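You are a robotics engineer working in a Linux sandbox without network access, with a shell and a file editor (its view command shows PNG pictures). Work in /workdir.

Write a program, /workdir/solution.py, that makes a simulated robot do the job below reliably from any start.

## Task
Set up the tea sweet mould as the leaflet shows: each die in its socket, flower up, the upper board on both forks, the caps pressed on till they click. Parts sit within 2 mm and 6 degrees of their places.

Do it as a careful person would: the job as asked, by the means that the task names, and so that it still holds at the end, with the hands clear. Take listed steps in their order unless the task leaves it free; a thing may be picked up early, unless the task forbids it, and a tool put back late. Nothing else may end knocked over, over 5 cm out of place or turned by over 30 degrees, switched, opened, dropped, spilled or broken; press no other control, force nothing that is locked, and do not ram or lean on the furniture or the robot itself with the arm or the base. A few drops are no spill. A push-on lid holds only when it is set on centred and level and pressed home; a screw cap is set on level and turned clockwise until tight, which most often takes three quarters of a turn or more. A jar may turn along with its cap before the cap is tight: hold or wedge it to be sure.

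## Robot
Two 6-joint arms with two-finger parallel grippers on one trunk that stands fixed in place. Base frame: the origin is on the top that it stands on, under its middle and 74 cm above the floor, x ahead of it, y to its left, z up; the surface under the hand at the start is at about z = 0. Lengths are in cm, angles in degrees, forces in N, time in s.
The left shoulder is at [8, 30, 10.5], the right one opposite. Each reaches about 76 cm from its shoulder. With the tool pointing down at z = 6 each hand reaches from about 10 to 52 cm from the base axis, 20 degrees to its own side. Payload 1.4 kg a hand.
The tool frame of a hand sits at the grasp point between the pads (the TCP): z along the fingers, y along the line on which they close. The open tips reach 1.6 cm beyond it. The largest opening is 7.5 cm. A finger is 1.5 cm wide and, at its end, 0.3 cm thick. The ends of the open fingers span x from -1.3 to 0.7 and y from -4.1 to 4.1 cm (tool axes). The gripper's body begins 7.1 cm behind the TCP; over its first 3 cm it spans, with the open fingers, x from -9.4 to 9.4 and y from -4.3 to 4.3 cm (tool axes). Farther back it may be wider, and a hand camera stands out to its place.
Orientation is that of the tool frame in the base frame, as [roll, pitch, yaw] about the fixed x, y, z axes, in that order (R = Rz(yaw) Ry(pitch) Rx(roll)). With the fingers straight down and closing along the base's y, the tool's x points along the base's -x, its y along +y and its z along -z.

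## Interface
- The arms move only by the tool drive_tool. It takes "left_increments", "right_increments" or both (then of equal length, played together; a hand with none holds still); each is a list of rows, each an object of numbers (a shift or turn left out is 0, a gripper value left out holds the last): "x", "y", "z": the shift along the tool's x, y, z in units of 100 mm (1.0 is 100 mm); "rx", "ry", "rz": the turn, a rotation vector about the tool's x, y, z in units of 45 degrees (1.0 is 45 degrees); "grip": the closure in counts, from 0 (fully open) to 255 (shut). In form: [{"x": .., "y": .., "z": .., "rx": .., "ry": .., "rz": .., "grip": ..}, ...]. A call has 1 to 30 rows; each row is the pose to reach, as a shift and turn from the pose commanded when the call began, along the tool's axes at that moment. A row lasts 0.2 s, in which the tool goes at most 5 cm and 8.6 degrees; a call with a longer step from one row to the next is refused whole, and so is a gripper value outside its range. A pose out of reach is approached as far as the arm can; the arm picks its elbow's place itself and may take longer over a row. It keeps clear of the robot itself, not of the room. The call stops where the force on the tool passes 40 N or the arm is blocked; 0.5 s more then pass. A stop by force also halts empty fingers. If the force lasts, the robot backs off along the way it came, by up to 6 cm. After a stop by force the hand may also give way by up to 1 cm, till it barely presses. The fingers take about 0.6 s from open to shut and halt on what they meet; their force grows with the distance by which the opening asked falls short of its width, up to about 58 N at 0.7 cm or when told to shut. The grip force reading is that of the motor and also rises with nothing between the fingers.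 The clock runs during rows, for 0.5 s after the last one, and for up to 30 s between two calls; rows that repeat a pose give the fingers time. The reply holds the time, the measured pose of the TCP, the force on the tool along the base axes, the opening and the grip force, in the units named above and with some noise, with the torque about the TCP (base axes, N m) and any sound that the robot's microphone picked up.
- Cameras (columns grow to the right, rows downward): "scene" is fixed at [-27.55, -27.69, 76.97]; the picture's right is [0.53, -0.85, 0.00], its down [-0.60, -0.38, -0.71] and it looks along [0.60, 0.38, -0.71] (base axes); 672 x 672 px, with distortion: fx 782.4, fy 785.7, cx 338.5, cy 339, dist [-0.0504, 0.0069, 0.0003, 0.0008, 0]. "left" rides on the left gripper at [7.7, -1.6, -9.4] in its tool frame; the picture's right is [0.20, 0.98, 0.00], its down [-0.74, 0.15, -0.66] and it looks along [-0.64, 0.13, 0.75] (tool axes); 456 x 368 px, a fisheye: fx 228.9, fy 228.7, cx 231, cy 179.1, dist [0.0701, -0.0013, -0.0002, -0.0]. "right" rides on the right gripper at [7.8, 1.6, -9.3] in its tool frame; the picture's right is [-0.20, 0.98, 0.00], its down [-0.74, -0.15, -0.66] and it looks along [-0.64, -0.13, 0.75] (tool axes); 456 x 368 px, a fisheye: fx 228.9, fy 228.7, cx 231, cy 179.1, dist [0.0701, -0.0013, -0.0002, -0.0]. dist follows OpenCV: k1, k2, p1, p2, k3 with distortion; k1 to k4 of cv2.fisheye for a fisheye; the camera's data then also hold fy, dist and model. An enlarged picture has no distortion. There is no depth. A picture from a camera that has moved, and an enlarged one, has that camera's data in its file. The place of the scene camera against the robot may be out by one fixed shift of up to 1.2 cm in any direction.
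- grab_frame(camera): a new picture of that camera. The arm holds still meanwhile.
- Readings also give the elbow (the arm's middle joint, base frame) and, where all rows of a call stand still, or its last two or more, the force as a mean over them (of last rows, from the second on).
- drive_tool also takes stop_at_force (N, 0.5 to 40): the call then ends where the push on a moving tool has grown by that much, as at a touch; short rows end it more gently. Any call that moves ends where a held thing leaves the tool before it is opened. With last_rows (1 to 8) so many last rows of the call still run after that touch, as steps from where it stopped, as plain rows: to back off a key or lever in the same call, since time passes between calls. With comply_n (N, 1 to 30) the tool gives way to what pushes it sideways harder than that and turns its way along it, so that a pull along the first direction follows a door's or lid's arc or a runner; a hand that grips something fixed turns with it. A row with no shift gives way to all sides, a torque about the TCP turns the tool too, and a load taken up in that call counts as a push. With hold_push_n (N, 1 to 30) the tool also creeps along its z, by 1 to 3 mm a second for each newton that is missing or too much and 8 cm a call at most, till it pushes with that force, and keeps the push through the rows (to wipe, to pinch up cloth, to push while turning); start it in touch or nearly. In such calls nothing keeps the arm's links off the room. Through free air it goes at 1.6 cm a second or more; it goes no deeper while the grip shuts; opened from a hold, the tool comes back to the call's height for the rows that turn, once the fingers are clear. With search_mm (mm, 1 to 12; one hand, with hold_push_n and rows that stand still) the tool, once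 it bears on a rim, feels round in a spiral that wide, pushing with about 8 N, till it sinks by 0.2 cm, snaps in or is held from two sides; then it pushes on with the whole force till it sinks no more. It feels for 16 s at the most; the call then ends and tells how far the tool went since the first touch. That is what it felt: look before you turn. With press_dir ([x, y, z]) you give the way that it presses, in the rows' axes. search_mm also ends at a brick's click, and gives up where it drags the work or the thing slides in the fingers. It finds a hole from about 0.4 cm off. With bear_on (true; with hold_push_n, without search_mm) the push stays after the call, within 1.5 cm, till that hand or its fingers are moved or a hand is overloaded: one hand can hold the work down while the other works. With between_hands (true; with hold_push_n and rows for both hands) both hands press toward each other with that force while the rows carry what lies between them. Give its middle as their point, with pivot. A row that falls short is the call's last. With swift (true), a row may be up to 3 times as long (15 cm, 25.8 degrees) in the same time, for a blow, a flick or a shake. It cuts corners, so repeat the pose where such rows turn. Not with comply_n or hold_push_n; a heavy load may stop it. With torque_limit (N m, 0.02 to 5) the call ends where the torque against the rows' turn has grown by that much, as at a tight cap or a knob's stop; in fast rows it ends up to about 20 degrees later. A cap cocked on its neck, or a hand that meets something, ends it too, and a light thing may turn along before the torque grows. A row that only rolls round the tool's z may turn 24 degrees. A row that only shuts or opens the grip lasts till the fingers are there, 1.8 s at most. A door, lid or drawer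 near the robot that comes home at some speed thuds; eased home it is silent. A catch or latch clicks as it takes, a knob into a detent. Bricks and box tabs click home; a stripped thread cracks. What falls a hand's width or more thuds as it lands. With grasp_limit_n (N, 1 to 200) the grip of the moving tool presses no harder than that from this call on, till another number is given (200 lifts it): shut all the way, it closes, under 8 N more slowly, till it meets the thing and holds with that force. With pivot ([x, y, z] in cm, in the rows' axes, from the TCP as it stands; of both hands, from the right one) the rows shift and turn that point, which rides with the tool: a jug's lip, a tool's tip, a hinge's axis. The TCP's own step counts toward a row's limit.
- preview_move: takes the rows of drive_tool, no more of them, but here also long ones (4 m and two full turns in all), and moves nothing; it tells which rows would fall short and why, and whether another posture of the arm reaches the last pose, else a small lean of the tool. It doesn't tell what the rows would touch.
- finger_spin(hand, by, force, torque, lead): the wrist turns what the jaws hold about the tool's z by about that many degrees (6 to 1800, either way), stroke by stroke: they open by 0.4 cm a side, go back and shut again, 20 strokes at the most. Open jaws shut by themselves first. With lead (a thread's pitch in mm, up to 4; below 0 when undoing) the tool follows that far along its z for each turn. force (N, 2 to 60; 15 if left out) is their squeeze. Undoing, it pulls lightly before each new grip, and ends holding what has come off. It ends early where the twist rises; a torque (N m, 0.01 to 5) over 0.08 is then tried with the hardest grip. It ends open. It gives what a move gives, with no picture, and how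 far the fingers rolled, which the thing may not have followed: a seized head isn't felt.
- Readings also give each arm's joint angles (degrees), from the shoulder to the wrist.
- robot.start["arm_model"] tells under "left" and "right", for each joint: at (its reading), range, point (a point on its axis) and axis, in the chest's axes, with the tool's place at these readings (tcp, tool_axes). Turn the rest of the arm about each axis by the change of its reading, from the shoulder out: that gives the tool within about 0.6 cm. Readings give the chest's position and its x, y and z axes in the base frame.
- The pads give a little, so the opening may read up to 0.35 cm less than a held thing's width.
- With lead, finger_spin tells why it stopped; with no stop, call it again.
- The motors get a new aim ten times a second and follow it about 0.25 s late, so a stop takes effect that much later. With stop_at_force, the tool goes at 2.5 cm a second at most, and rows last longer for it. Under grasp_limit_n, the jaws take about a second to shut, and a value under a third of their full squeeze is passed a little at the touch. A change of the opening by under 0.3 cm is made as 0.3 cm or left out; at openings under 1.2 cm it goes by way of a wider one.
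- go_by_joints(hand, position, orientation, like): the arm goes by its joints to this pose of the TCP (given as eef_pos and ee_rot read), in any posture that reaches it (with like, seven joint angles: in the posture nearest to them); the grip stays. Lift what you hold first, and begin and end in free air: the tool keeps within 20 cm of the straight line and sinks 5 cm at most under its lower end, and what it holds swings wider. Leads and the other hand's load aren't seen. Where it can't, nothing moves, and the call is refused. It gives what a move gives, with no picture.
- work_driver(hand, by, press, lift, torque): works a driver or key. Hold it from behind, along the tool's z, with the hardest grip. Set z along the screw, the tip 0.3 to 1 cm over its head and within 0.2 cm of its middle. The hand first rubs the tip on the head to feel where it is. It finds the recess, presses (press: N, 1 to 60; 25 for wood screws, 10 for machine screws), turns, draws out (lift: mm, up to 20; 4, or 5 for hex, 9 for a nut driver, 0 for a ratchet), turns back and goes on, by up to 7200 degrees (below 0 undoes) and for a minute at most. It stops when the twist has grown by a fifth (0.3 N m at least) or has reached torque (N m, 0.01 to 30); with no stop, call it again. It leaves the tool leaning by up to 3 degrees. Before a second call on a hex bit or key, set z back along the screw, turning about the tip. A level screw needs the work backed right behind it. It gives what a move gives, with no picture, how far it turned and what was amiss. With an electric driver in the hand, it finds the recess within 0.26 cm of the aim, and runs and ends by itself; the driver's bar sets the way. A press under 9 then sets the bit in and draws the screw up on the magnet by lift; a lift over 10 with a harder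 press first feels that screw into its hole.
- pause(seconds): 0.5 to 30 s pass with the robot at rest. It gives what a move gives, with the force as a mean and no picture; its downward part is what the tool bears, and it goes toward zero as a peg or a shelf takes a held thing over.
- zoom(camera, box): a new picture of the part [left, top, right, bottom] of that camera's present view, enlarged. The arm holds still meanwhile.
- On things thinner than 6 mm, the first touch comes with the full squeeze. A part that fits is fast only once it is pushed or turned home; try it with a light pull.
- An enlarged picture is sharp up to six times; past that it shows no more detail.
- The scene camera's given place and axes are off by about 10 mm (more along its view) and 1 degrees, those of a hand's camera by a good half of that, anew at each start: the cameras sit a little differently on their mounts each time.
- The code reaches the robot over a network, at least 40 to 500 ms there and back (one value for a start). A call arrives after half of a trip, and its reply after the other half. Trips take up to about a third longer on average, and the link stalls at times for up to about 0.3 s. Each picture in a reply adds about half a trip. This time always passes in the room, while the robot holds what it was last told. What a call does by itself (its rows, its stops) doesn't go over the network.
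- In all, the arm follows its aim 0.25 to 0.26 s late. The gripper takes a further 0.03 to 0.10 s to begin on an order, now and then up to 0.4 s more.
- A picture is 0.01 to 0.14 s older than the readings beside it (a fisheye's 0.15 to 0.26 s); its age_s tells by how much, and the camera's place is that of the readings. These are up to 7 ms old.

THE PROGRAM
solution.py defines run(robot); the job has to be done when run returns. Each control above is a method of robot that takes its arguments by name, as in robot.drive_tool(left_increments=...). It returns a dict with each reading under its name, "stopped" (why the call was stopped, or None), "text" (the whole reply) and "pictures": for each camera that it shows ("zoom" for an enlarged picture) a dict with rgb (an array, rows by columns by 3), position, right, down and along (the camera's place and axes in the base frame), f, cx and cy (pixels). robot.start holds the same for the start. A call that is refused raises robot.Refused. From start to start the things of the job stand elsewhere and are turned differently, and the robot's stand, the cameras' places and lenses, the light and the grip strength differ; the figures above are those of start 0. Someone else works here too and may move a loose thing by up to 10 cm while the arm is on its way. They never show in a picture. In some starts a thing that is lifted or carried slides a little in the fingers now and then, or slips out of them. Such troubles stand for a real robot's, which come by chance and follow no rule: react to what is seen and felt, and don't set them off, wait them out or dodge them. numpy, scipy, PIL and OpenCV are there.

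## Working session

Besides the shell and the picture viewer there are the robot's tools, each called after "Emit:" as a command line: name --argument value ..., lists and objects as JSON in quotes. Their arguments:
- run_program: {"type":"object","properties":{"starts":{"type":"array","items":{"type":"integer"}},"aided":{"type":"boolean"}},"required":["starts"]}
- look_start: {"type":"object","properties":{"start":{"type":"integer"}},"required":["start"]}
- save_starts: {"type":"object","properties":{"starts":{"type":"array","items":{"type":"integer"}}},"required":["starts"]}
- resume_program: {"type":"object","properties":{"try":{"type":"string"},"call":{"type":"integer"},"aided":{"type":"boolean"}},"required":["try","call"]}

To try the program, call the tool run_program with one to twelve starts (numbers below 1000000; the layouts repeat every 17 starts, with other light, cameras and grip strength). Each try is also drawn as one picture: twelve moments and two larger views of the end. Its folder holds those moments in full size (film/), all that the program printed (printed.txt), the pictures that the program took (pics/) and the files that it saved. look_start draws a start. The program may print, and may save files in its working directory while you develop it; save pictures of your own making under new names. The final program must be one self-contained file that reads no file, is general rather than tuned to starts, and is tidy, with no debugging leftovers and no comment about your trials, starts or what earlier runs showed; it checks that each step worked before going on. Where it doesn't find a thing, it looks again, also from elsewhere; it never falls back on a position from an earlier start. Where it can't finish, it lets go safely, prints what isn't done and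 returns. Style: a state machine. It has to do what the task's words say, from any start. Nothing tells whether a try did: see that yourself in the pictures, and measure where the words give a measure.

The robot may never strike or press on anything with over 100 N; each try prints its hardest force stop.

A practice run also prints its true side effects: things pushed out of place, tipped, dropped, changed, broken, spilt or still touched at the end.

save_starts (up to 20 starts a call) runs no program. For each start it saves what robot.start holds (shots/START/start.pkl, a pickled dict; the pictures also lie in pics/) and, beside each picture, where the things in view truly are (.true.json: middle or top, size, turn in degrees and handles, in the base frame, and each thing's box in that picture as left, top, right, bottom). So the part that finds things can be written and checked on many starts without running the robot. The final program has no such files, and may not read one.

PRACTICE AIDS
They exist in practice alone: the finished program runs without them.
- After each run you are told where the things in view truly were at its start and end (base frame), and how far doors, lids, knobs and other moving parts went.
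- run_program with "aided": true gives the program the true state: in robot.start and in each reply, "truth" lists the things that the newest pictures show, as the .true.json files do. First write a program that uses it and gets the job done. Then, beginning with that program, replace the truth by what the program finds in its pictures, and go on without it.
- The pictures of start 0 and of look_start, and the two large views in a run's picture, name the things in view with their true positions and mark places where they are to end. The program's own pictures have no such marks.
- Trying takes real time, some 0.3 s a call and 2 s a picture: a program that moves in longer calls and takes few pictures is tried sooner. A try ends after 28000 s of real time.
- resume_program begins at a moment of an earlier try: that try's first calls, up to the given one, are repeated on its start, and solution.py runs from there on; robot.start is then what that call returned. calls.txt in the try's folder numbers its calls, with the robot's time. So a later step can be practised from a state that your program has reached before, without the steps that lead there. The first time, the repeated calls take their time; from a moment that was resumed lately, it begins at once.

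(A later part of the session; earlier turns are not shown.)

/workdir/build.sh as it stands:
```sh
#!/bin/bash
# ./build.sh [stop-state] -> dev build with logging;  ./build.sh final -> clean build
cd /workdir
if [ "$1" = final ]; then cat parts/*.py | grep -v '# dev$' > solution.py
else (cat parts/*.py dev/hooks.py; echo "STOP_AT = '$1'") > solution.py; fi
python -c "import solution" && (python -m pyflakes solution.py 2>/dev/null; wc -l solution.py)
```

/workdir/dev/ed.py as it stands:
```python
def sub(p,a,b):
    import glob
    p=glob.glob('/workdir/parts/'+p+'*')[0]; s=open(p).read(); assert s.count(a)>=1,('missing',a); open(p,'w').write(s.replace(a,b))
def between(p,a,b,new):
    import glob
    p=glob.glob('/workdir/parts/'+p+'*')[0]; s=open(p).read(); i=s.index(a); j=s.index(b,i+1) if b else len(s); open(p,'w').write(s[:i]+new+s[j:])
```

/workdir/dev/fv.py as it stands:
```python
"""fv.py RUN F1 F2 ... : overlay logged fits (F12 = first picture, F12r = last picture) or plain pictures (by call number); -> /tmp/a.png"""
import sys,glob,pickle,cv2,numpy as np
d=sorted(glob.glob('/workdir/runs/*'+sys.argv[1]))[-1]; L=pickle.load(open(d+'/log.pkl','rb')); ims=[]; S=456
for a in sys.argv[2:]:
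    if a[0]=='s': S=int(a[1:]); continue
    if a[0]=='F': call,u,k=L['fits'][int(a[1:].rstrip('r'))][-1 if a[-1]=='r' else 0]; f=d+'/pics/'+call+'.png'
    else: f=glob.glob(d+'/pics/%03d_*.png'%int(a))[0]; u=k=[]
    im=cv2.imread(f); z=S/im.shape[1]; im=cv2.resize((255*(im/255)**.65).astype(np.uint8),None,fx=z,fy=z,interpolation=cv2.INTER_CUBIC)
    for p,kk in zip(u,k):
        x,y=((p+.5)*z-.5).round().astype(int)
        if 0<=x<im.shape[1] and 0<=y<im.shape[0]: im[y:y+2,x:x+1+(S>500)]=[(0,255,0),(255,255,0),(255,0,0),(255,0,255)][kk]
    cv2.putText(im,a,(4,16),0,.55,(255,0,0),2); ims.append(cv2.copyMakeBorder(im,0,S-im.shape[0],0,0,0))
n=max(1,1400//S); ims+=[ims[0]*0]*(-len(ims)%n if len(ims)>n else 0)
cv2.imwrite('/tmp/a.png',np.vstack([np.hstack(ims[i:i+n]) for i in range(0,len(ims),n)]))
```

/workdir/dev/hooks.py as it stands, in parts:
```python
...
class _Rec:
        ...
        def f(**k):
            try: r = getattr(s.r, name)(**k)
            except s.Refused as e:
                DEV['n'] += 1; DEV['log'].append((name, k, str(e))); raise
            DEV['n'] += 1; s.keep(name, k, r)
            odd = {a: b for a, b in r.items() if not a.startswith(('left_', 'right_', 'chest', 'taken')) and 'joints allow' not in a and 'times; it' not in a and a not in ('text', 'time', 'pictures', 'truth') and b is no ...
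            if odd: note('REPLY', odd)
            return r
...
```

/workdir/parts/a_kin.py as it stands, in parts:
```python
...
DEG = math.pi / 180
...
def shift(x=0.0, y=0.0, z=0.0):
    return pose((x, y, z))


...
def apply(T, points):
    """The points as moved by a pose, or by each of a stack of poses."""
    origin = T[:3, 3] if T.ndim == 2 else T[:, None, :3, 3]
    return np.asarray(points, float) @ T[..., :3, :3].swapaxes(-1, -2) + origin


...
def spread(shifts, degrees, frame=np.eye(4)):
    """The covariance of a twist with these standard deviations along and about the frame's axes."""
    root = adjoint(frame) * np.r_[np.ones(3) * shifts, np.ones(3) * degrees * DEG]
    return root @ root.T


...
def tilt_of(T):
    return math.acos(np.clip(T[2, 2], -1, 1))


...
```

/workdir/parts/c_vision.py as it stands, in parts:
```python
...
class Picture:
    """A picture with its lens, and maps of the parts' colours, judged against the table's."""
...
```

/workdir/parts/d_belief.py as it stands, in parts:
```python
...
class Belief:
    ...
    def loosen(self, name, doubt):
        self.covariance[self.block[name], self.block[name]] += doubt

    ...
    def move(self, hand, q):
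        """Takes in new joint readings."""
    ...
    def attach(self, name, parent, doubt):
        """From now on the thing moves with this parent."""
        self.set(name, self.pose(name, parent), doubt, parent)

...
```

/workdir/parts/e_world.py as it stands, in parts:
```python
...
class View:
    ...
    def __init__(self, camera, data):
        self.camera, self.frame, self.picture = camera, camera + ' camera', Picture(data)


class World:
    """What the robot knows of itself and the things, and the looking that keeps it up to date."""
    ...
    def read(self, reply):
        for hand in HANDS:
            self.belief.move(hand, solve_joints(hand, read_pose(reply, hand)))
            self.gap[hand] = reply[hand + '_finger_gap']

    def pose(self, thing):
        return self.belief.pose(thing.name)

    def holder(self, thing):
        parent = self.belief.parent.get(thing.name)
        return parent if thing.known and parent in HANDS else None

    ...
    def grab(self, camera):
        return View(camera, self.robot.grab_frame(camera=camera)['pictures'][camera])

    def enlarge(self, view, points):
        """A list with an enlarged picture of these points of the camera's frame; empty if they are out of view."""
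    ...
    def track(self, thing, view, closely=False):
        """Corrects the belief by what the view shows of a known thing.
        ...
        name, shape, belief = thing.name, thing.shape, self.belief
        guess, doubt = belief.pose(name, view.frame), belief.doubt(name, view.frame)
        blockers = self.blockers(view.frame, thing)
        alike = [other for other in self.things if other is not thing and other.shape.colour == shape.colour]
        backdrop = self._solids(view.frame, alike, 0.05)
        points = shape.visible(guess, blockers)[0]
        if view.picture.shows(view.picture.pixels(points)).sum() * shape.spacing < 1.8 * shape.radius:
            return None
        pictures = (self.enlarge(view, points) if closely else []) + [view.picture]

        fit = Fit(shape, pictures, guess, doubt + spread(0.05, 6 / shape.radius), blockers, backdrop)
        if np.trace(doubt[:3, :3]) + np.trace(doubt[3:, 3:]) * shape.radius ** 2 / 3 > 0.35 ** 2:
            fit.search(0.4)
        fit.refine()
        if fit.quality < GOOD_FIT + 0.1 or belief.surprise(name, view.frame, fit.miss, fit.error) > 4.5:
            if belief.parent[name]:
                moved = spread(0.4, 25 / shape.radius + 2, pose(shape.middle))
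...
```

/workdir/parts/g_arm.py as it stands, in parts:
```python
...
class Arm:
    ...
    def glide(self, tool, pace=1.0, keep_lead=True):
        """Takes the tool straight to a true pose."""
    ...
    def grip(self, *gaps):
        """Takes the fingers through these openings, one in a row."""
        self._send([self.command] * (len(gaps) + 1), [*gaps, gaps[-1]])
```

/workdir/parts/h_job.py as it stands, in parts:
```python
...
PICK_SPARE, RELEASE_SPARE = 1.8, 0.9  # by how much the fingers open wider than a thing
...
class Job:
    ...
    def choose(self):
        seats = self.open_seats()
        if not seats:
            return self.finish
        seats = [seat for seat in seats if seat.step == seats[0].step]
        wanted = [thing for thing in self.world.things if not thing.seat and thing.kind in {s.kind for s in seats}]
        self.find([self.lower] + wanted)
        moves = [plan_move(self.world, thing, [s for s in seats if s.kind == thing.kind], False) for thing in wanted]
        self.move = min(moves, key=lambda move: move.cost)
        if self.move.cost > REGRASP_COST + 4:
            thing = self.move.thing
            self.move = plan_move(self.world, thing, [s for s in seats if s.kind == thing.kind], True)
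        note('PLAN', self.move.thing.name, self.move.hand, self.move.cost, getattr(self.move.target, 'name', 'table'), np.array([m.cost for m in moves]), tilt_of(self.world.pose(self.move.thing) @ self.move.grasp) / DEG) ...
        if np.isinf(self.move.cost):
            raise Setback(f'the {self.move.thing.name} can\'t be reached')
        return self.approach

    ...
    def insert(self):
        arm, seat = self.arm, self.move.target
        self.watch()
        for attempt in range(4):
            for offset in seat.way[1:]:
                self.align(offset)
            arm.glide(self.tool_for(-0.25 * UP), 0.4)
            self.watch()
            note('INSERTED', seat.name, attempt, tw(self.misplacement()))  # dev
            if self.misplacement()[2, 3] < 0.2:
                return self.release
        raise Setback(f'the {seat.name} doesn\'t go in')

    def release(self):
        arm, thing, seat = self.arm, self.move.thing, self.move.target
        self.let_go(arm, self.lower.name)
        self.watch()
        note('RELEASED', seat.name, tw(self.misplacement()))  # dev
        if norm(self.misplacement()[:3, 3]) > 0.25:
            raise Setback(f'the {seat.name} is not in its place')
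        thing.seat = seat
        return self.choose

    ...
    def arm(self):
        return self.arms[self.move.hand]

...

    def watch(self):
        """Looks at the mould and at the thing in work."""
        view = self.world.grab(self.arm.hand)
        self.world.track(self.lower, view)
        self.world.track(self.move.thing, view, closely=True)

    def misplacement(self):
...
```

```bash
cd /workdir && ./n 3 | wc -l; ./n 3 | head -110 | cut -c1-130; ./n 3 | tail -5
```

```text
105
0 0s STATE prepare
5 8s fingers left F0 q0.92 p0.00 e27 s34 [1.2 -0.1 9.8 -0.3 0.1 -0.3]
11 19s fingers right F1 q0.96 p0.00 e27 s38 [9.3 -1.8 2.5 1.0 -0.3 0.1]
12 22s STATE survey
13 22s identify leaflet scene rival 0 [65.5 -8.0 0.0] -90.00 0.00 F2 q0.96 p0.00 e124 s8 [2.7 4.4 8.4 -4.2 0.1 -1.1]
14 22s identify lower scene rival 0.34 [40.2 -3.2 -0.0] -88.47 0.00 F3 q0.88 p0.00 e148 s13 [-4.7 -2.7 -0.6 -0.5 -0.1 1.9]
15 22s identify upper scene rival 0.20 [17.0 -3.9 0.0] -78.95 0.00 F4 q0.98 p0.00 e136 s15 [0.8 -4.0 0.6 -0.7 -0.2 -2.9]
16 22s identify fork scene rival 0.39 [35.7 -32.8 -0.0] 24.83 0.00 F5 q0.88 p0.00 e29 s37 [-1.3 1.8 -4.2 -0.8 -0.2 10.0]
17 22s identify fork scene rival 0.26 [48.5 -28.7 -0.0] -80.69 0.00 F6 q0.95 p0.00 e28 s36 [0.9 -0.4 -4.5 0.3 -0.2 4.1]
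18 22s identify hexagonal scene rival 0.31 [58.9 18.7 0.0] 30.00 0.00 F7 q0.98 p0.95 e31 s38 [-0.2 0.9 0.7 0.2 0.2 32.0]
19 22s identify square scene rival 0.27 [50.3 16.3 0.0] 60.00 0.00 F8 q0.97 p0.93 e27 s38 [1.0 -1.9 0.7 0.2 0.1 14.8]
20 22s identify oval scene rival 0.40 [52.4 -1.6 0.0] 0.00 0.00 F9 q0.98 p0.97 e38 s37 [-1.1 1.3 1.0 0.1 0.2 12.9]
21 22s identify round scene rival 0.53 [32.1 10.8 0.0] 11.25 0.00 F10 q0.98 p0.98 e48 s39 [-1.9 -2.0 1.1 0.1 0.1 -1.7]
22 22s identify diamond scene rival 0.27 [22.6 17.9 0.0] 152.31 0.00 F11 q0.96 p0.94 e28 s40 [0.3 -0.3 0.8 0.1 -0.0 9.7]
23 22s identify cap scene rival 0 [30.9 -14.3 -0.0] 0.00 0.00 F12 q0.87 p0.00 e12 s37 [-0.5 0.6 -1.0 -0.3 -0.4 0.5]
24 22s identify cap scene rival 0 [29.1 -0.8 -0.0] 0.00 0.00 F13 q0.76 p0.00 e12 s37 [-0.1 -1.0 -1.0 -0.2 -0.6 3.4]
26 42s track lower board left 2.87 F14 q0.84 p0.00 e128 s6 [-11.4 -15.4 -26.2 -4.5 2.3 1.8]
26 42s track leaflet left 3.55 F15 q0.98 p0.00 e104 s4 [-2.1 -1.5 0.5 1.0 -0.0 0.5]
26 42s track upper board left 1.08 F16 q0.85 p0.00 e67 s9 [0.3 0.3 1.0 -0.3 0.1 0.2]
26 42s track round die left 1.66 F17 q0.70 p0.27 e10 s7 [0.9 0.4 0.5 0.1 -0.0 0.3]
26 42s track square die left 1.94 F18 q0.80 p0.62 e26 s5 [-0.4 -0.3 1.6 0.2 1.3 -0.9]
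26 42s track oval die left 1.58 F19 q0.79 p0.18 e39 s5 [-0.0 -0.1 -0.5 -1.7 0.6 1.4]
26 42s track hexagonal die left 2.79 F20 q0.67 p0.43 e31 s5 [1.1 0.7 1.5 -0.3 -0.8 3.2]
26 42s   first diamond die left F21 q0.53 p0.94 e28 s9 [0.0 -1.0 0.4 0.3 -0.3 0.1]
26 42s track diamond die left 2.55 F22 q0.58 p0.94 e28 s9 [0.5 -2.7 -0.5 -1.7 -1.2 0.8]
26 42s   first fork 1 left F23 q0.56 p0.00 e5 s5 [-1.0 0.1 1.1 0.1 -0.5 -0.1]
26 42s track fork 1 left 1.62 F24 q0.60 p0.00 e5 s5 [-1.8 -5.0 0.2 -0.1 0.2 1.2]
26 42s   first fork 2 left F25 q0.63 p0.00 e27 s4 [0.1 0.4 1.5 -1.1 -0.7 0.2]
26 42s track fork 2 left 2.13 F26 q0.64 p0.00 e27 s4 [1.9 1.4 0.3 -0.6 -0.7 0.1]
26 42s track cap 1 left 1.70 F27 q0.95 p0.00 e13 s6 [0.6 -0.1 0.2 1.3 2.4 0.3]
26 42s track cap 2 left 1.37 F28 q0.95 p0.00 e12 s7 [0.6 -0.2 0.1 0.0 0.5 -0.8]
28 47s track lower board left 1.48 F29 q0.81 p0.00 e95 s10 [0.6 0.8 -0.1 0.2 -0.2 0.2]
28 47s   first upper board left F30 q0.22 p0.00 e23 s11 [0.8 0.3 -1.0 0.3 0.1 0.2]
28 47s track upper board left 1.62 F31 q0.22 p0.00 e23 s11 [1.4 0.8 -0.1 0.3 0.1 0.3]
28 47s track round die left 0.28 F32 q0.89 p0.40 e7 s11 [-0.0 0.1 0.0 0.3 -0.1 -0.1]
28 47s track square die left 0.81 F33 q0.89 p0.00 e7 s7 [-0.3 -0.3 -0.0 -0.6 0.2 -0.4]
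28 47s   first oval die left F34 q0.50 p0.36 e39 s8 [0.4 -0.1 0.5 -1.6 -0.9 -1.6]
28 47s track oval die left 2.06 F35 q0.57 p0.33 e39 s8 [0.5 -0.6 -0.4 -1.8 -0.8 -5.0]
28 47s track diamond die left 1.56 F36 q0.87 p0.92 e18 s10 [-0.2 0.6 -0.1 0.1 1.1 -0.1]
28 47s track cap 2 left 1.47 F37 q0.95 p0.00 e12 s11 [0.1 -0.6 -0.4 -3.0 1.1 -0.1]
28 47s travel left 2 [60.0 -22.0 98.0 80.0 0.0 0.0]
31 59s track lower board right 1.79 F38 q0.86 p0.00 e139 s8 [7.0 -16.8 -11.6 -1.2 -1.0 0.1]
31 59s track leaflet right 2.94 F39 q0.67 p0.00 e106 s6 [2.1 -1.2 -4.2 -0.5 -0.2 0.2]
31 59s track round die right 1.28 F40 q0.73 p0.17 e48 s6 [-0.7 -0.0 1.1 0.2 -0.5 0.6]
31 59s track square die right 1.24 F41 q0.88 p0.10 e27 s4 [-0.5 -0.4 0.3 0.6 0.4 1.2]
31 59s track oval die right 1.64 F42 q0.81 p0.22 e39 s5 [-0.1 -0.5 0.2 1.1 -1.2 2.4]
31 59s track hexagonal die right 1.21 F43 q0.85 p0.08 e31 s4 [-0.1 0.3 0.4 0.2 -1.8 0.5]
31 59s track diamond die right 1.05 F44 q0.74 p0.68 e28 s6 [-0.1 0.2 -0.5 -0.5 -0.5 0.8]
31 59s track fork 2 right 1.56 F45 q0.76 p0.00 e25 s7 [0.8 -0.0 0.9 -0.0 0.1 0.2]
31 59s track cap 2 right 0.79 F46 q0.93 p0.00 e10 s8 [0.0 -0.2 -0.3 0.6 -1.3 -1.5]
33 65s   first lower board right F47 q0.86 p0.00 e96 s11 [1.2 -2.7 -3.5 2.0 -1.0 0.3]
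33 65s   MOVED lower board 5.87
33 65s track lower board right 4.17 F48 q0.87 p0.00 e96 s11 [1.1 -2.8 -3.0 2.4 -0.8 0.3]
33 65s   first upper board right F49 q0.08 p0.00 e54 s10 [-4.6 -1.4 0.9 0.0 0.3 -0.1]
33 65s   MOVED upper board 6.29
33 65s track upper board right 4.20 F50 q0.59 p0.00 e43 s10 [3.8 -10.6 5.8 -1.0 -1.0 1.2]
33 65s   first oval die right F51 q0.34 p0.24 e38 s9 [0.0 4.0 0.1 0.0 2.7 0.4]
33 65s track oval die right 3.54 F52 q0.74 p0.55 e38 s9 [-7.4 2.5 0.7 -0.8 1.5 -0.6]
33 65s track fork 2 right 3.08 F53 q0.67 p0.00 e22 s7 [0.4 1.2 -1.5 2.8 0.1 2.4]
33 65s track cap 1 right 2.37 F54 q0.91 p0.00 e12 s10 [-0.7 -1.2 0.8 -0.1 -1.5 2.1]
33 65s track cap 2 right 0.41 F55 q0.89 p0.00 e6 s11 [-0.0 0.2 0.1 0.1 -0.1 -0.1]
33 65s STATE choose
33 65s PLAN round die left 1.17 round die [1.2 1.5 4.2 4.5 2.4] 160.00
33 65s STATE approach
33 65s travel right 2 [-60.0 -22.0 98.0 80.0 0.0 0.0]
35 73s travel left 2 [-37.0 5.1 109.7 49.2 2.6 6.9]
38 79s track round die left 1.42 F56 q0.85 p0.80 e48 s69 [-0.7 -0.0 1.7 0.3 0.2 -0.1]
41 82s track round die left 0.73 F57 q0.85 p0.80 e48 s69 [-0.1 0.0 0.5 0.3 -0.0 0.1]
43 85s   first round die left F58 q0.62 p0.52 e48 s19 [-0.7 -0.1 0.2 -0.4 -0.5 -0.1]
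43 85s track round die left 1.15 F59 q0.62 p0.52 e48 s19 [-0.8 -0.1 0.3 -0.4 -0.5 -0.1]
43 85s STATE take
43 85s grasp error [0.3 -0.3 -0.3 0.1 -0.4 0.3]
44 88s gap 3.04 3.14
47 91s track round die left 0.62 F60 q0.76 p0.70 e41 s72 [-1.2 0.0 0.7 0.1 0.3 -0.3]
47 91s in hand [-0.9 0.2 -1.4 -0.2 0.3 -0.2]
47 91s STATE carry
47 91s travel left 3 [-33.7 23.3 80.8 60.2 5.8 16.4]
48 95s STATE insert
49 95s track lower board left 2.35 F61 q0.76 p0.00 e117 s15 [1.1 -1.3 -1.5 -0.4 0.0 0.2]
50 95s track round die left 0.30 F62 q0.71 p0.66 e40 s71 [-0.2 0.2 0.2 -0.0 0.1 -0.0]
51 99s   nudge 0.16 [0.7 -1.3 -1.2 -0.3 -0.1 0.4]
52 101s   nudge 0.04 [0.1 0.3 -0.6 -0.0 0.2 -0.1]
53 101s track lower board left 1.52 F63 q0.82 p0.00 e95 s19 [0.4 -0.9 -0.9 -0.3 0.1 0.0]
54 101s track round die left 0.22 F64 q0.73 p0.67 e40 s71 [-0.1 0.1 0.0 0.1 0.2 -0.0]
54 101s align 0.11 [-0.3 1.0 0.1 0.1 0.1 -0.1]
55 104s   nudge 0.04 [0.3 -0.0 -0.2 -0.1 -0.1 -0.2]
56 104s track lower board left 1.67 F65 q0.84 p0.00 e95 s19 [0.2 -0.7 -0.2 -0.2 -0.0 -0.0]
57 104s track round die left 0.18 F66 q0.74 p0.69 e40 s71 [-0.1 0.1 0.0 0.1 0.1 -0.0]
57 104s align 0.05 [0.1 0.4 -0.1 -0.0 -0.1 -0.1]
59 108s track lower board left 1.15 F67 q0.82 p0.00 e88 s21 [-0.1 -0.6 -0.6 -0.3 0.1 0.0]
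60 108s track round die left 0.20 F68 q0.69 p0.67 e35 s94 [0.0 -0.0 -0.0 0.1 0.1 0.0]
60 108s INSERTED round die 0 [-0.9 -0.4 1.5 0.0 0.0 0.0]
60 108s STATE release
60 108s CRASH Traceback (most recent call last):
  File "solution.py", line 1677, in run
    DEV['job'] = Job(_Rec(robot)); DEV['job'].run()
                                   ~~~~~~~~~~~~~~^^
  File "solution.py", line 1405, in run
    state = state()
  File "solution.py", line 1517, in release
    self.let_go(arm, self.lower.name)
    ^^^^^^^^^^^
AttributeError: 'Job' object has no attribute 'let_go'

60 108s END cpu 11.00 wall 102.66
    self.let_go(arm, self.lower.name)
    ^^^^^^^^^^^
AttributeError: 'Job' object has no attribute 'let_go'

60 108s END cpu 11.00 wall 102.66
```

```bash
cd /workdir && python dev/fv.py start3 s690 F65 F67 F56 F68
```

```text
[ WARN:0@0.027] global loadsave.cpp:275 findDecoder imread_('/workdir/runs/011_start3/pics/059_left.png'): can't open/read file: check file path/integrity
Traceback (most recent call last):
  File "/workdir/dev/fv.py", line 8, in <module>
    im=cv2.imread(f); z=S/im.shape[1]; im=cv2.resize((255*(im/255)**.65).astype(np.uint8),None,fx=z,fy=z,interpolation=cv2.INTER_CUBIC)
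                          ^^^^^^^^
AttributeError: 'NoneType' object has no attribute 'shape'
```

View /tmp/a.png

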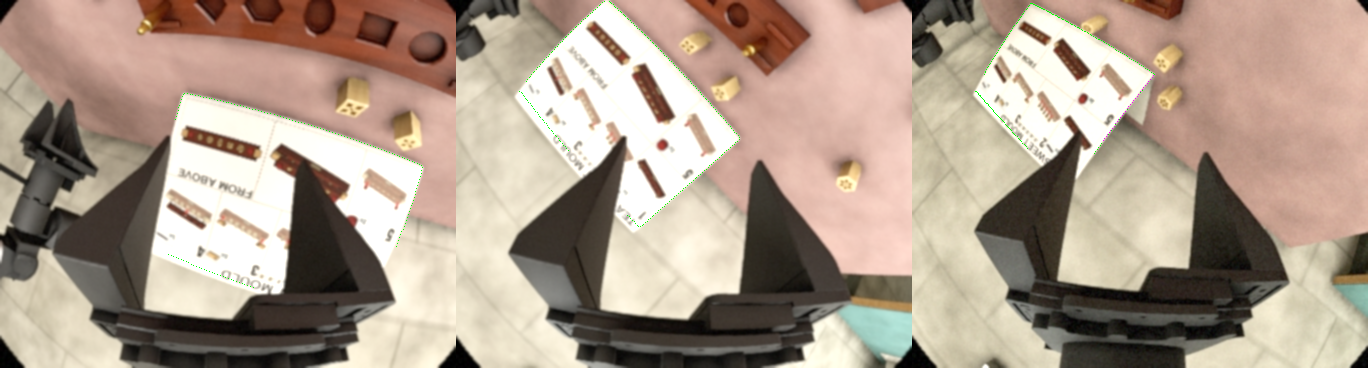

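```bash
cd /workdir && ls runs/011_start3/pics/*.png | xargs -n1 basename | tr '\n' ' '; python dev/fv.py start3 s690 F65 F48 F56 F66
```

```text
000_left.png 000_right.png 000_scene.png 005_left.png 006_zoom.png 013_right.png 014_zoom.png 017_scene.png 018_zoom.png 019_zoom.png 020_zoom.png 022_zoom.png 023_zoom.png 024_zoom.png 025_zoom.png 026_zoom.png 028_zoom.png 029_zoom.png 030_zoom.png 033_left.png 035_left.png 040_right.png 043_right.png 049_left.png 050_zoom.png 052_left.png 053_zoom.png 056_left.png 060_left.png 061_zoom.png 063_left.png 064_zoom.png 068_left.png 069_zoom.png 072_left.png 073_zoom.png 076_left.png 077_zoom.png [ WARN:0@0.026] global loadsave.cpp:275 findDecoder imread_('/workdir/runs/011_start3/pics/033_right.png'): can't open/read file: check file path/integrity
Traceback (most recent call last):
  File "/workdir/dev/fv.py", line 8, in <module>
    im=cv2.imread(f); z=S/im.shape[1]; im=cv2.resize((255*(im/255)**.65).astype(np.uint8),None,fx=z,fy=z,interpolation=cv2.INTER_CUBIC)
                          ^^^^^^^^
AttributeError: 'NoneType' object has no attribute 'shape'
```

View /tmp/a.png

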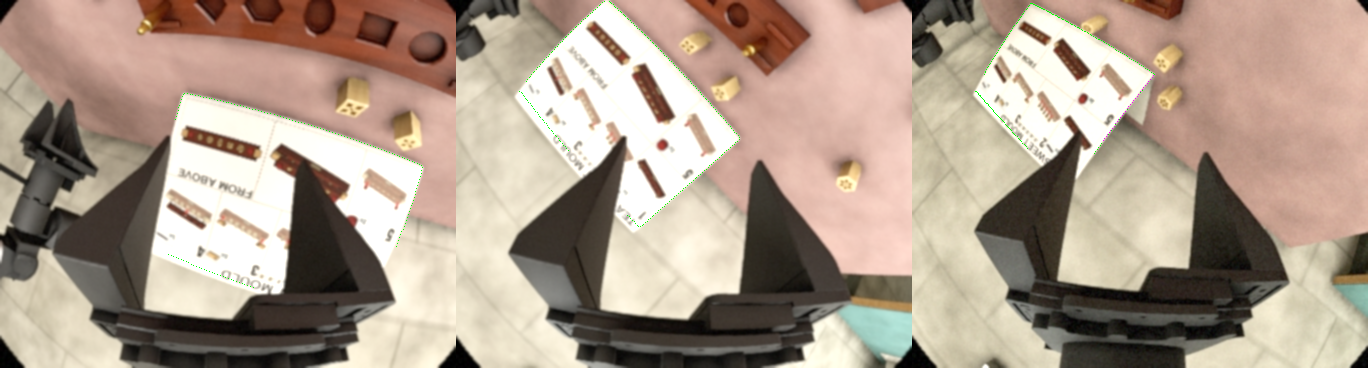

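```bash
cd /workdir && cat > dev/rl.py <<'E'
import glob,pickle,cv2
def load(tag):
    d=sorted(glob.glob('/workdir/runs/*'+tag))[-1]; L=pickle.load(open(d+'/log.pkl','rb'))
    files=sorted(glob.glob(d+'/pics/*.png'),key=lambda f:int(f.split('/')[-1].split('_')[0]))[3:]
    calls=[n for n,(_,_,r) in enumerate(L['log']) if n and isinstance(r,dict) and r['pictures']]
    L['file']=dict(zip(calls,files)); L['dir']=d
    return L
E
python - <<'E'
s=open('/workdir/dev/fv.py').read()
s=s.replace("d=sorted(glob.glob('/workdir/runs/*'+sys.argv[1]))[-1]; L=pickle.load(open(d+'/log.pkl','rb'));","import os; os.system('rm -f /tmp/a.png'); from rl import load; L=load(sys.argv[1]);")
s=s.replace("f=d+'/pics/'+call+'.png'","f=L['file'][int(call.split('_')[0])]").replace("f=glob.glob(d+'/pics/%03d_*.png'%int(a))[0]","f=L['file'][int(a)]")
open('/workdir/dev/fv.py','w').write(s)
E
python dev/fv.py start3 s690 F65 F48 F56 F68
```

```text
(no output)
```

View /tmp/a.png

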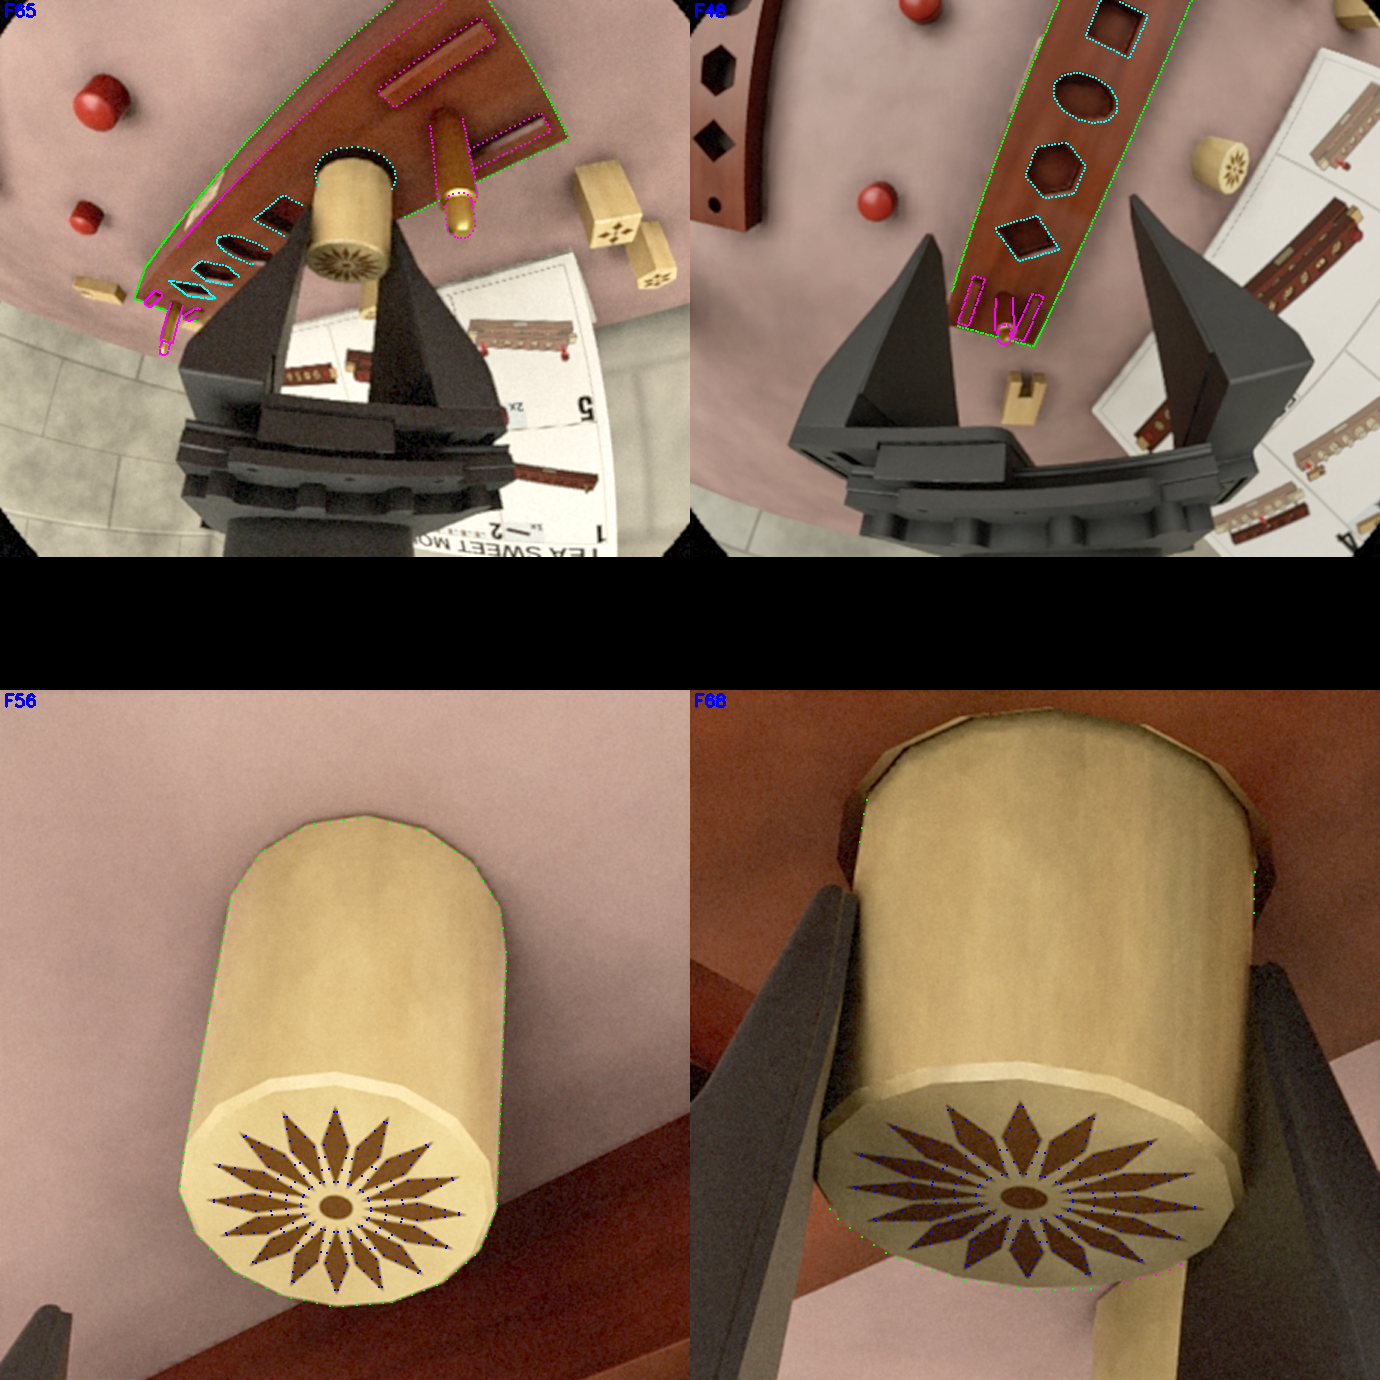

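```bash
cd /workdir/dev && python - <<'E'
from ed import *
sub('h','''    def watch(self):
        """Looks at the mould and at the thing in work."""
        view = self.world.grab(self.arm.hand)
        self.world.track(self.lower, view)
        self.world.track(self.move.thing, view, closely=True)
''','''    def let_go(self, arm, support):
        """Opens the fingers a little and takes the hand up."""
        gap = self.world.gap[arm.hand]
        for thing in self.world.things:
            if self.world.holder(thing) == arm.hand:
                self.belief.attach(thing.name, support, spread(0.2, 3))
        arm.grip(gap + 0.2, gap + RELEASE_SPARE, gap + RELEASE_SPARE)
        arm.glide(shift(z=3) @ arm.tool, 0.8, keep_lead=False)

    def watch(self):
        """Looks at the mould and at the thing in work."""
        thing, view = self.move.thing, self.world.grab(self.arm.hand)
        middle = apply(self.belief.pose(thing.name, view.frame), thing.shape.middle)
        view.enlarged = self.world.enlarge(view, middle + 4.2 * np.r_[np.eye(3), -np.eye(3)])
        self.world.track(self.lower, view)
        self.belief.loosen(thing.name, spread(0.02, 1 / thing.shape.radius))
        self.world.track(thing, view)
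''')
sub('e','''Picture(data)

''','''Picture(data)
        self.enlarged = []

''')
sub('e',"if closely else []) + [view.picture]","if closely else view.enlarged) + [view.picture]")
sub('h',"tilt_of(self.world.pose(self.move.thing) @ self.move.grasp) / DEG","180 - tilt_of(self.world.pose(self.move.thing) @ self.move.grasp) / DEG")
sub('h',"[2, 3] < 0.2:","[2, 3] < 0.3:"); sub('h',"[:3, 3]) > 0.25:","[:3, 3]) > 0.35:")
E
cd ..; ./build.sh
```

```text
1698 solution.py
```

Emit:
run_program --starts '[3]'

```text
start 3: the program ran to its end; ended at 734 s after 444 calls; force stops 0; side effects: none; picture: runs/012_start3/film.png
truly, at the start (base frame, cm): lower die board middle [39.3, -3.4, 4.3], turned -87.0 degrees; round sweet die middle [30.8, 9.6, 2.0], turned 167.0 degrees; square sweet die middle [49.4, 15.3, 2.0], turned 165.0 degrees; oval sweet die middle [51.0, -2.5, 2.0], turned 13.0 degrees; hexagonal sweet die middle [57.7, 17.7, 2.0], turned -178.0 degrees; diamond sweet die middle [21.4, 17.1, 2.0], turned 162.0 degrees; upper cup board middle [15.4, -4.8, 1.2], turned -82.0 degrees; spacer fork middle [47.1, -29.7, 0.8], turned -77.0 degrees; spacer fork middle [34.1, -33.5, 0.8], turned 35.0 degrees; red post cap middle [27.9, -1.8, 1.1], turned -73.0 degrees; red post cap middle [29.6, -15.1, 1.1], turned 54.0 degrees; sweet mould leaflet middle [65.5, -9.0, 13.3], turned -91.0 degrees
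truly, at the end (base frame, cm): lower die board middle [39.4, -3.5, 4.3], turned -87.0 degrees; round sweet die middle [38.9, 6.0, 4.6], turned 160.0 degrees; square sweet die middle [39.1, 1.3, 4.6], turned -177.0 degrees; oval sweet die middle [39.4, -3.5, 4.6], turned 92.0 degrees; hexagonal sweet die middle [39.6, -8.3, 4.6], turned 153.0 degrees; diamond sweet die middle [39.9, -13.1, 4.6], turned 93.0 degrees; upper cup board middle [39.4, -3.5, 6.4], turned -87.0 degrees; spacer fork middle [38.5, 12.3, 4.4], turned 93.0 degrees; spacer fork middle [40.2, -19.4, 4.4], turned -87.0 degrees; red post cap middle [40.2, -17.8, 8.8], turned -126.0 degrees; red post cap middle [38.6, 10.7, 8.8], turned 98.0 degrees
```

```bash
cd /workdir && ./n 3 | grep -E "PLAN|INSERTED|RELEASED|SETBACK|REPLY|CRASH|END|MOVED|gap|in hand|align" | cut -c1-130
```

```text
26 42s   MOVED diamond die 4.55
34 66s   MOVED lower board 5.17
34 66s   MOVED upper board 5.61
34 66s PLAN round die left 1.17 round die [1.2 1.5 4.2 4.5 2.4] 20.00
45 89s gap 3.04 3.14
48 92s in hand [-0.8 0.2 -2.0 -0.2 0.3 -0.1]
55 102s align 0.15 [-0.7 1.3 -0.4 0.1 0.2 -0.0]
58 105s align 0.01 [-0.1 0.0 -0.1 -0.0 -0.2 0.2]
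61 109s INSERTED round die 0 [-0.7 -0.6 1.1 0.1 -0.0 -0.0]
65 114s RELEASED round die [-0.6 -0.6 1.3 -0.0 0.1 -0.1]
65 114s PLAN square die left 1.56 square die [1.6 4.2 4.5 2.4] 20.01
78 135s gap 2.50 2.60
81 138s in hand [-0.9 0.2 -0.9 -0.4 0.6 -0.2]
90 152s align 0.12 [0.1 1.2 -0.5 0.3 -0.1 0.0]
96 159s align 0.06 [0.3 0.4 0.1 0.3 -0.0 0.2]
99 163s INSERTED square die 0 [-0.2 -1.2 1.2 -0.2 -0.2 -0.3]
103 169s RELEASED square die [-0.3 -1.0 1.2 -0.4 0.3 -0.4]
103 169s PLAN diamond die right 2.41 diamond die [5.1 4.5 2.4] 20.00
116 198s gap 2.31 2.40
119 201s in hand [-0.1 -0.1 -0.6 0.8 0.7 -0.4]
122 208s   MOVED diamond die 5.77
125 212s align 0.06 [-0.0 0.5 0.5 0.5 0.4 0.2]
128 216s INSERTED diamond die 0 [-0.5 -0.7 1.3 0.2 0.6 -0.0]
132 222s RELEASED diamond die [-0.4 -0.8 1.3 -0.3 0.1 -0.1]
132 222s PLAN hexagonal die left 4.51 hexagonal die [5.1 4.5] 40.00
145 249s gap 2.85 2.94
148 252s in hand [-3.6 0.4 -1.5 0.4 0.8 -0.0]
157 266s align 0.14 [-0.9 -0.3 -3.4 -0.1 -0.1 0.0]
160 269s align 0.05 [-0.1 0.3 1.2 0.0 -0.0 0.1]
163 274s INSERTED hexagonal die 0 [-0.0 0.7 7.6 1.0 0.1 -0.4]
169 282s align 0.16 [-1.4 0.1 -1.9 -0.2 0.3 0.2]
175 289s align 0.03 [-0.1 0.3 0.2 0.1 -0.2 0.0]
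178 293s INSERTED hexagonal die 1 [-0.2 0.1 0.5 -0.0 0.0 -0.3]
182 299s RELEASED hexagonal die [-0.2 -0.1 0.5 -0.6 0.1 -0.6]
182 299s PLAN oval die left 5.61 oval die [5.6] 40.01
195 320s gap 2.27 2.37
198 323s in hand [2.9 0.1 1.0 -0.4 0.4 -0.5]
208 340s align 0.06 [0.2 0.5 -0.1 0.1 0.0 -0.1]
211 344s INSERTED oval die 0 [0.2 0.8 8.4 1.0 0.2 -0.1]
217 352s align 0.03 [-0.2 -0.0 -0.5 0.2 -0.1 0.2]
220 356s INSERTED oval die 1 [0.0 -0.4 0.6 -0.1 0.1 -0.3]
224 363s RELEASED oval die [0.2 -0.6 0.9 -0.5 -0.0 -0.3]
224 363s PLAN fork 1 right 0.96 fork by the diamond die [1.0 1.5] 0.02
236 389s gap 3.30 3.40
239 392s in hand [-1.1 -0.3 -1.8 0.8 -1.0 -0.5]
246 407s align 0.07 [-0.4 0.2 0.6 0.7 0.1 0.3]
249 411s align 0.07 [0.6 0.3 -0.3 0.3 -0.0 -0.0]
252 414s INSERTED fork by the diamond die 0 [0.3 -0.1 0.6 0.2 0.2 -0.0]
256 420s RELEASED fork by the diamond die [0.1 0.0 -0.3 0.5 -0.3 -0.2]
256 420s PLAN fork 2 right 7.40 table [inf] 10.01
269 440s gap 3.29 3.40
272 443s in hand [0.6 -0.7 2.2 0.1 -0.3 -0.9]
285 469s PLAN fork 2 left 0.72 fork by the round die [0.7] 9.99
300 505s gap 3.29 3.40
303 508s in hand [-0.1 0.2 0.3 0.2 0.5 0.1]
310 520s align 0.04 [-0.4 -0.0 -0.6 0.1 0.3 0.1]
315 527s align 0.05 [-0.1 0.4 0.2 0.2 -0.4 -0.2]
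318 530s INSERTED fork by the round die 0 [0.3 -0.1 0.1 -0.2 -0.1 -0.0]
322 536s RELEASED fork by the round die [0.3 -0.1 -0.1 -0.2 0.4 -0.1]
326 546s PLAN upper board right 2.35 upper board [2.3] 19.99
337 569s gap 5.59 5.60
340 572s in hand [-1.2 -0.4 -1.5 -0.2 0.1 -0.3]
349 586s align 0.20 [0.9 -1.1 -1.9 -0.4 -0.0 -0.2]
355 593s align 0.09 [-0.2 -0.0 1.0 0.0 0.3 0.2]
361 601s align 0.17 [-1.3 -0.8 -0.2 -0.2 0.2 0.1]
365 605s align 0.07 [-0.1 0.6 0.1 0.1 -0.1 -0.1]
368 610s INSERTED upper board 0 [-0.6 -0.6 0.2 0.0 0.4 0.1]
372 616s RELEASED upper board [-0.6 -0.7 -0.1 -0.7 0.1 0.2]
372 616s PLAN cap 2 right 1.36 cap by the diamond die [1.4 1.4] 10.00
382 632s gap 2.45 2.60
385 634s in hand [-0.5 -0.3 -2.1 -0.3 -0.4 -0.0]
394 649s align 0.10 [0.8 -0.4 -1.6 -0.0 -0.1 -0.1]
397 652s align 0.07 [-0.0 0.5 1.3 -0.3 -0.2 0.0]
400 656s INSERTED cap by the diamond die 0 [-0.2 -0.2 1.0 0.3 0.2 0.2]
404 662s RELEASED cap by the diamond die [-0.4 -0.3 1.2 1.6 0.4 0.5]
404 662s PLAN cap 1 left 3.20 cap by the round die [3.2] 20.00
418 692s gap 2.43 2.60
421 695s in hand [-1.1 0.2 1.0 0.4 0.3 0.1]
430 709s align 0.27 [-2.1 -1.4 3.4 -0.2 0.3 -0.0]
436 717s align 0.11 [-0.6 -0.7 2.0 -0.0 0.0 0.1]
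439 721s INSERTED cap by the round die 0 [-0.5 -0.6 0.9 -0.6 0.3 -0.7]
443 727s RELEASED cap by the round die [-0.0 -0.0 1.4 -2.3 0.1 -0.6]
444 734s END cpu 28.17 wall 609.05
```

View /workdir/runs/012_start3/film.png

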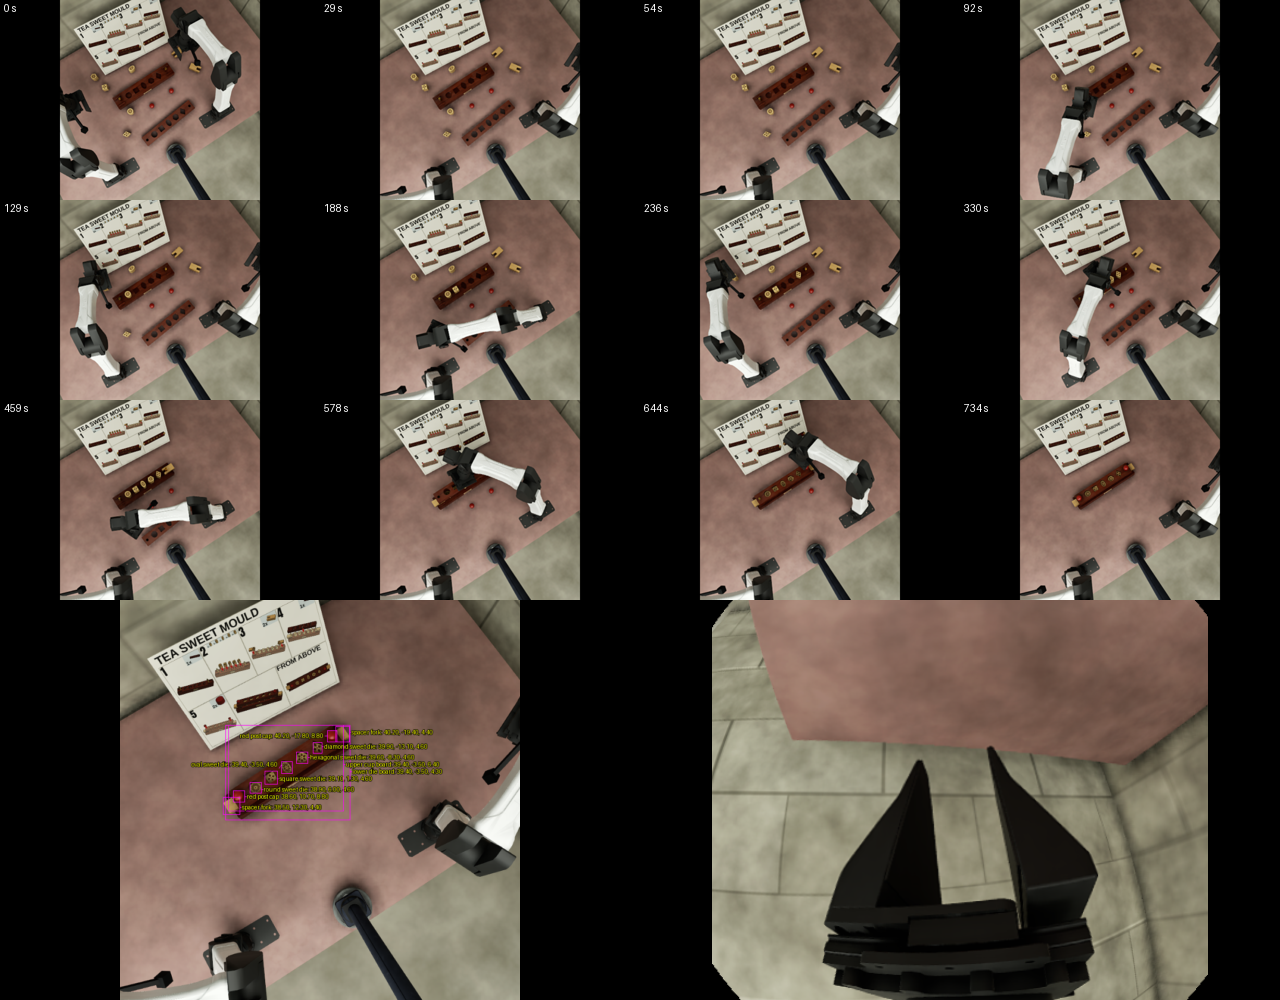

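```bash
cd /workdir && git init -q 2>/dev/null; printf 'runs\nshots\npics\nstart0\n*.pkl\n__pycache__\n' > .gitignore; git add -A >/dev/null 2>&1 && git -c user.name=a -c user.email=a@b commit -qm "first full sequence" ; cp -r parts old/parts_v1
awk '$2>650 && $2<663' runs/012_start3/calls.txt; tail -2 runs/012_start3/calls.txt; cd dev; python - <<'E'
from rl import load
L=load('start3')
print(L['log'][398][2]['text']); print(L['log'][399][2].keys())
E
```

```text
395 651.8 s drive_tool
396 652.2 s grab_frame
397 652.8 s zoom
398 655.8 s drive_tool
399 656.2 s grab_frame
400 656.9 s zoom
401 658.9 s drive_tool
402 661.5 s drive_tool
403 661.9 s grab_frame
404 662.5 s zoom
443 727.9 s zoom
444 733.5 s drive_tool
time: 655.8
left_eef_pos: [16.01, 47.47, 23.02]
left_ee_rot: [179.6, 23.7, -119.9]
left_contact_force: [0.8, -0.4, -0.5]
left_moment: [0.01, 0.02, -0.03]
left_finger_gap: 4.29
left_grasp_force: 0.1
left_joint angles: [-59.8, -21.9, 0.0, 97.8, 80.3, 90.6, 0.3]
left_elbow: [2.12, 23.19, 34.99]
right_eef_pos: [40.13, -17.94, 9.47]
right_ee_rot: [-179.2, 8.0, -160.2]
right_contact_force: [2.2, 0.8, 2.7]
right_moment: [-0.01, 0.02, 0.0]
right_finger_gap: 2.45
right_grasp_force: 56.5
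right_joint angles: [19.8, 22.2, 0.0, 83.9, 65.9, 90.8, 0.1]
right_elbow: [17.28, -25.91, 34.91]
right joints allow a turn about the tool's z of: [120.0, -120.0]
chest position: [-0.02, 0.01, 10.48]
chest axes: [[1.0, 0.0, 0.0], [0.0, 1.0, 0.0], [0.0, 0.0, 1.0]]
dict_keys(['stopped', 'text', 'taken', 'pictures'])
```

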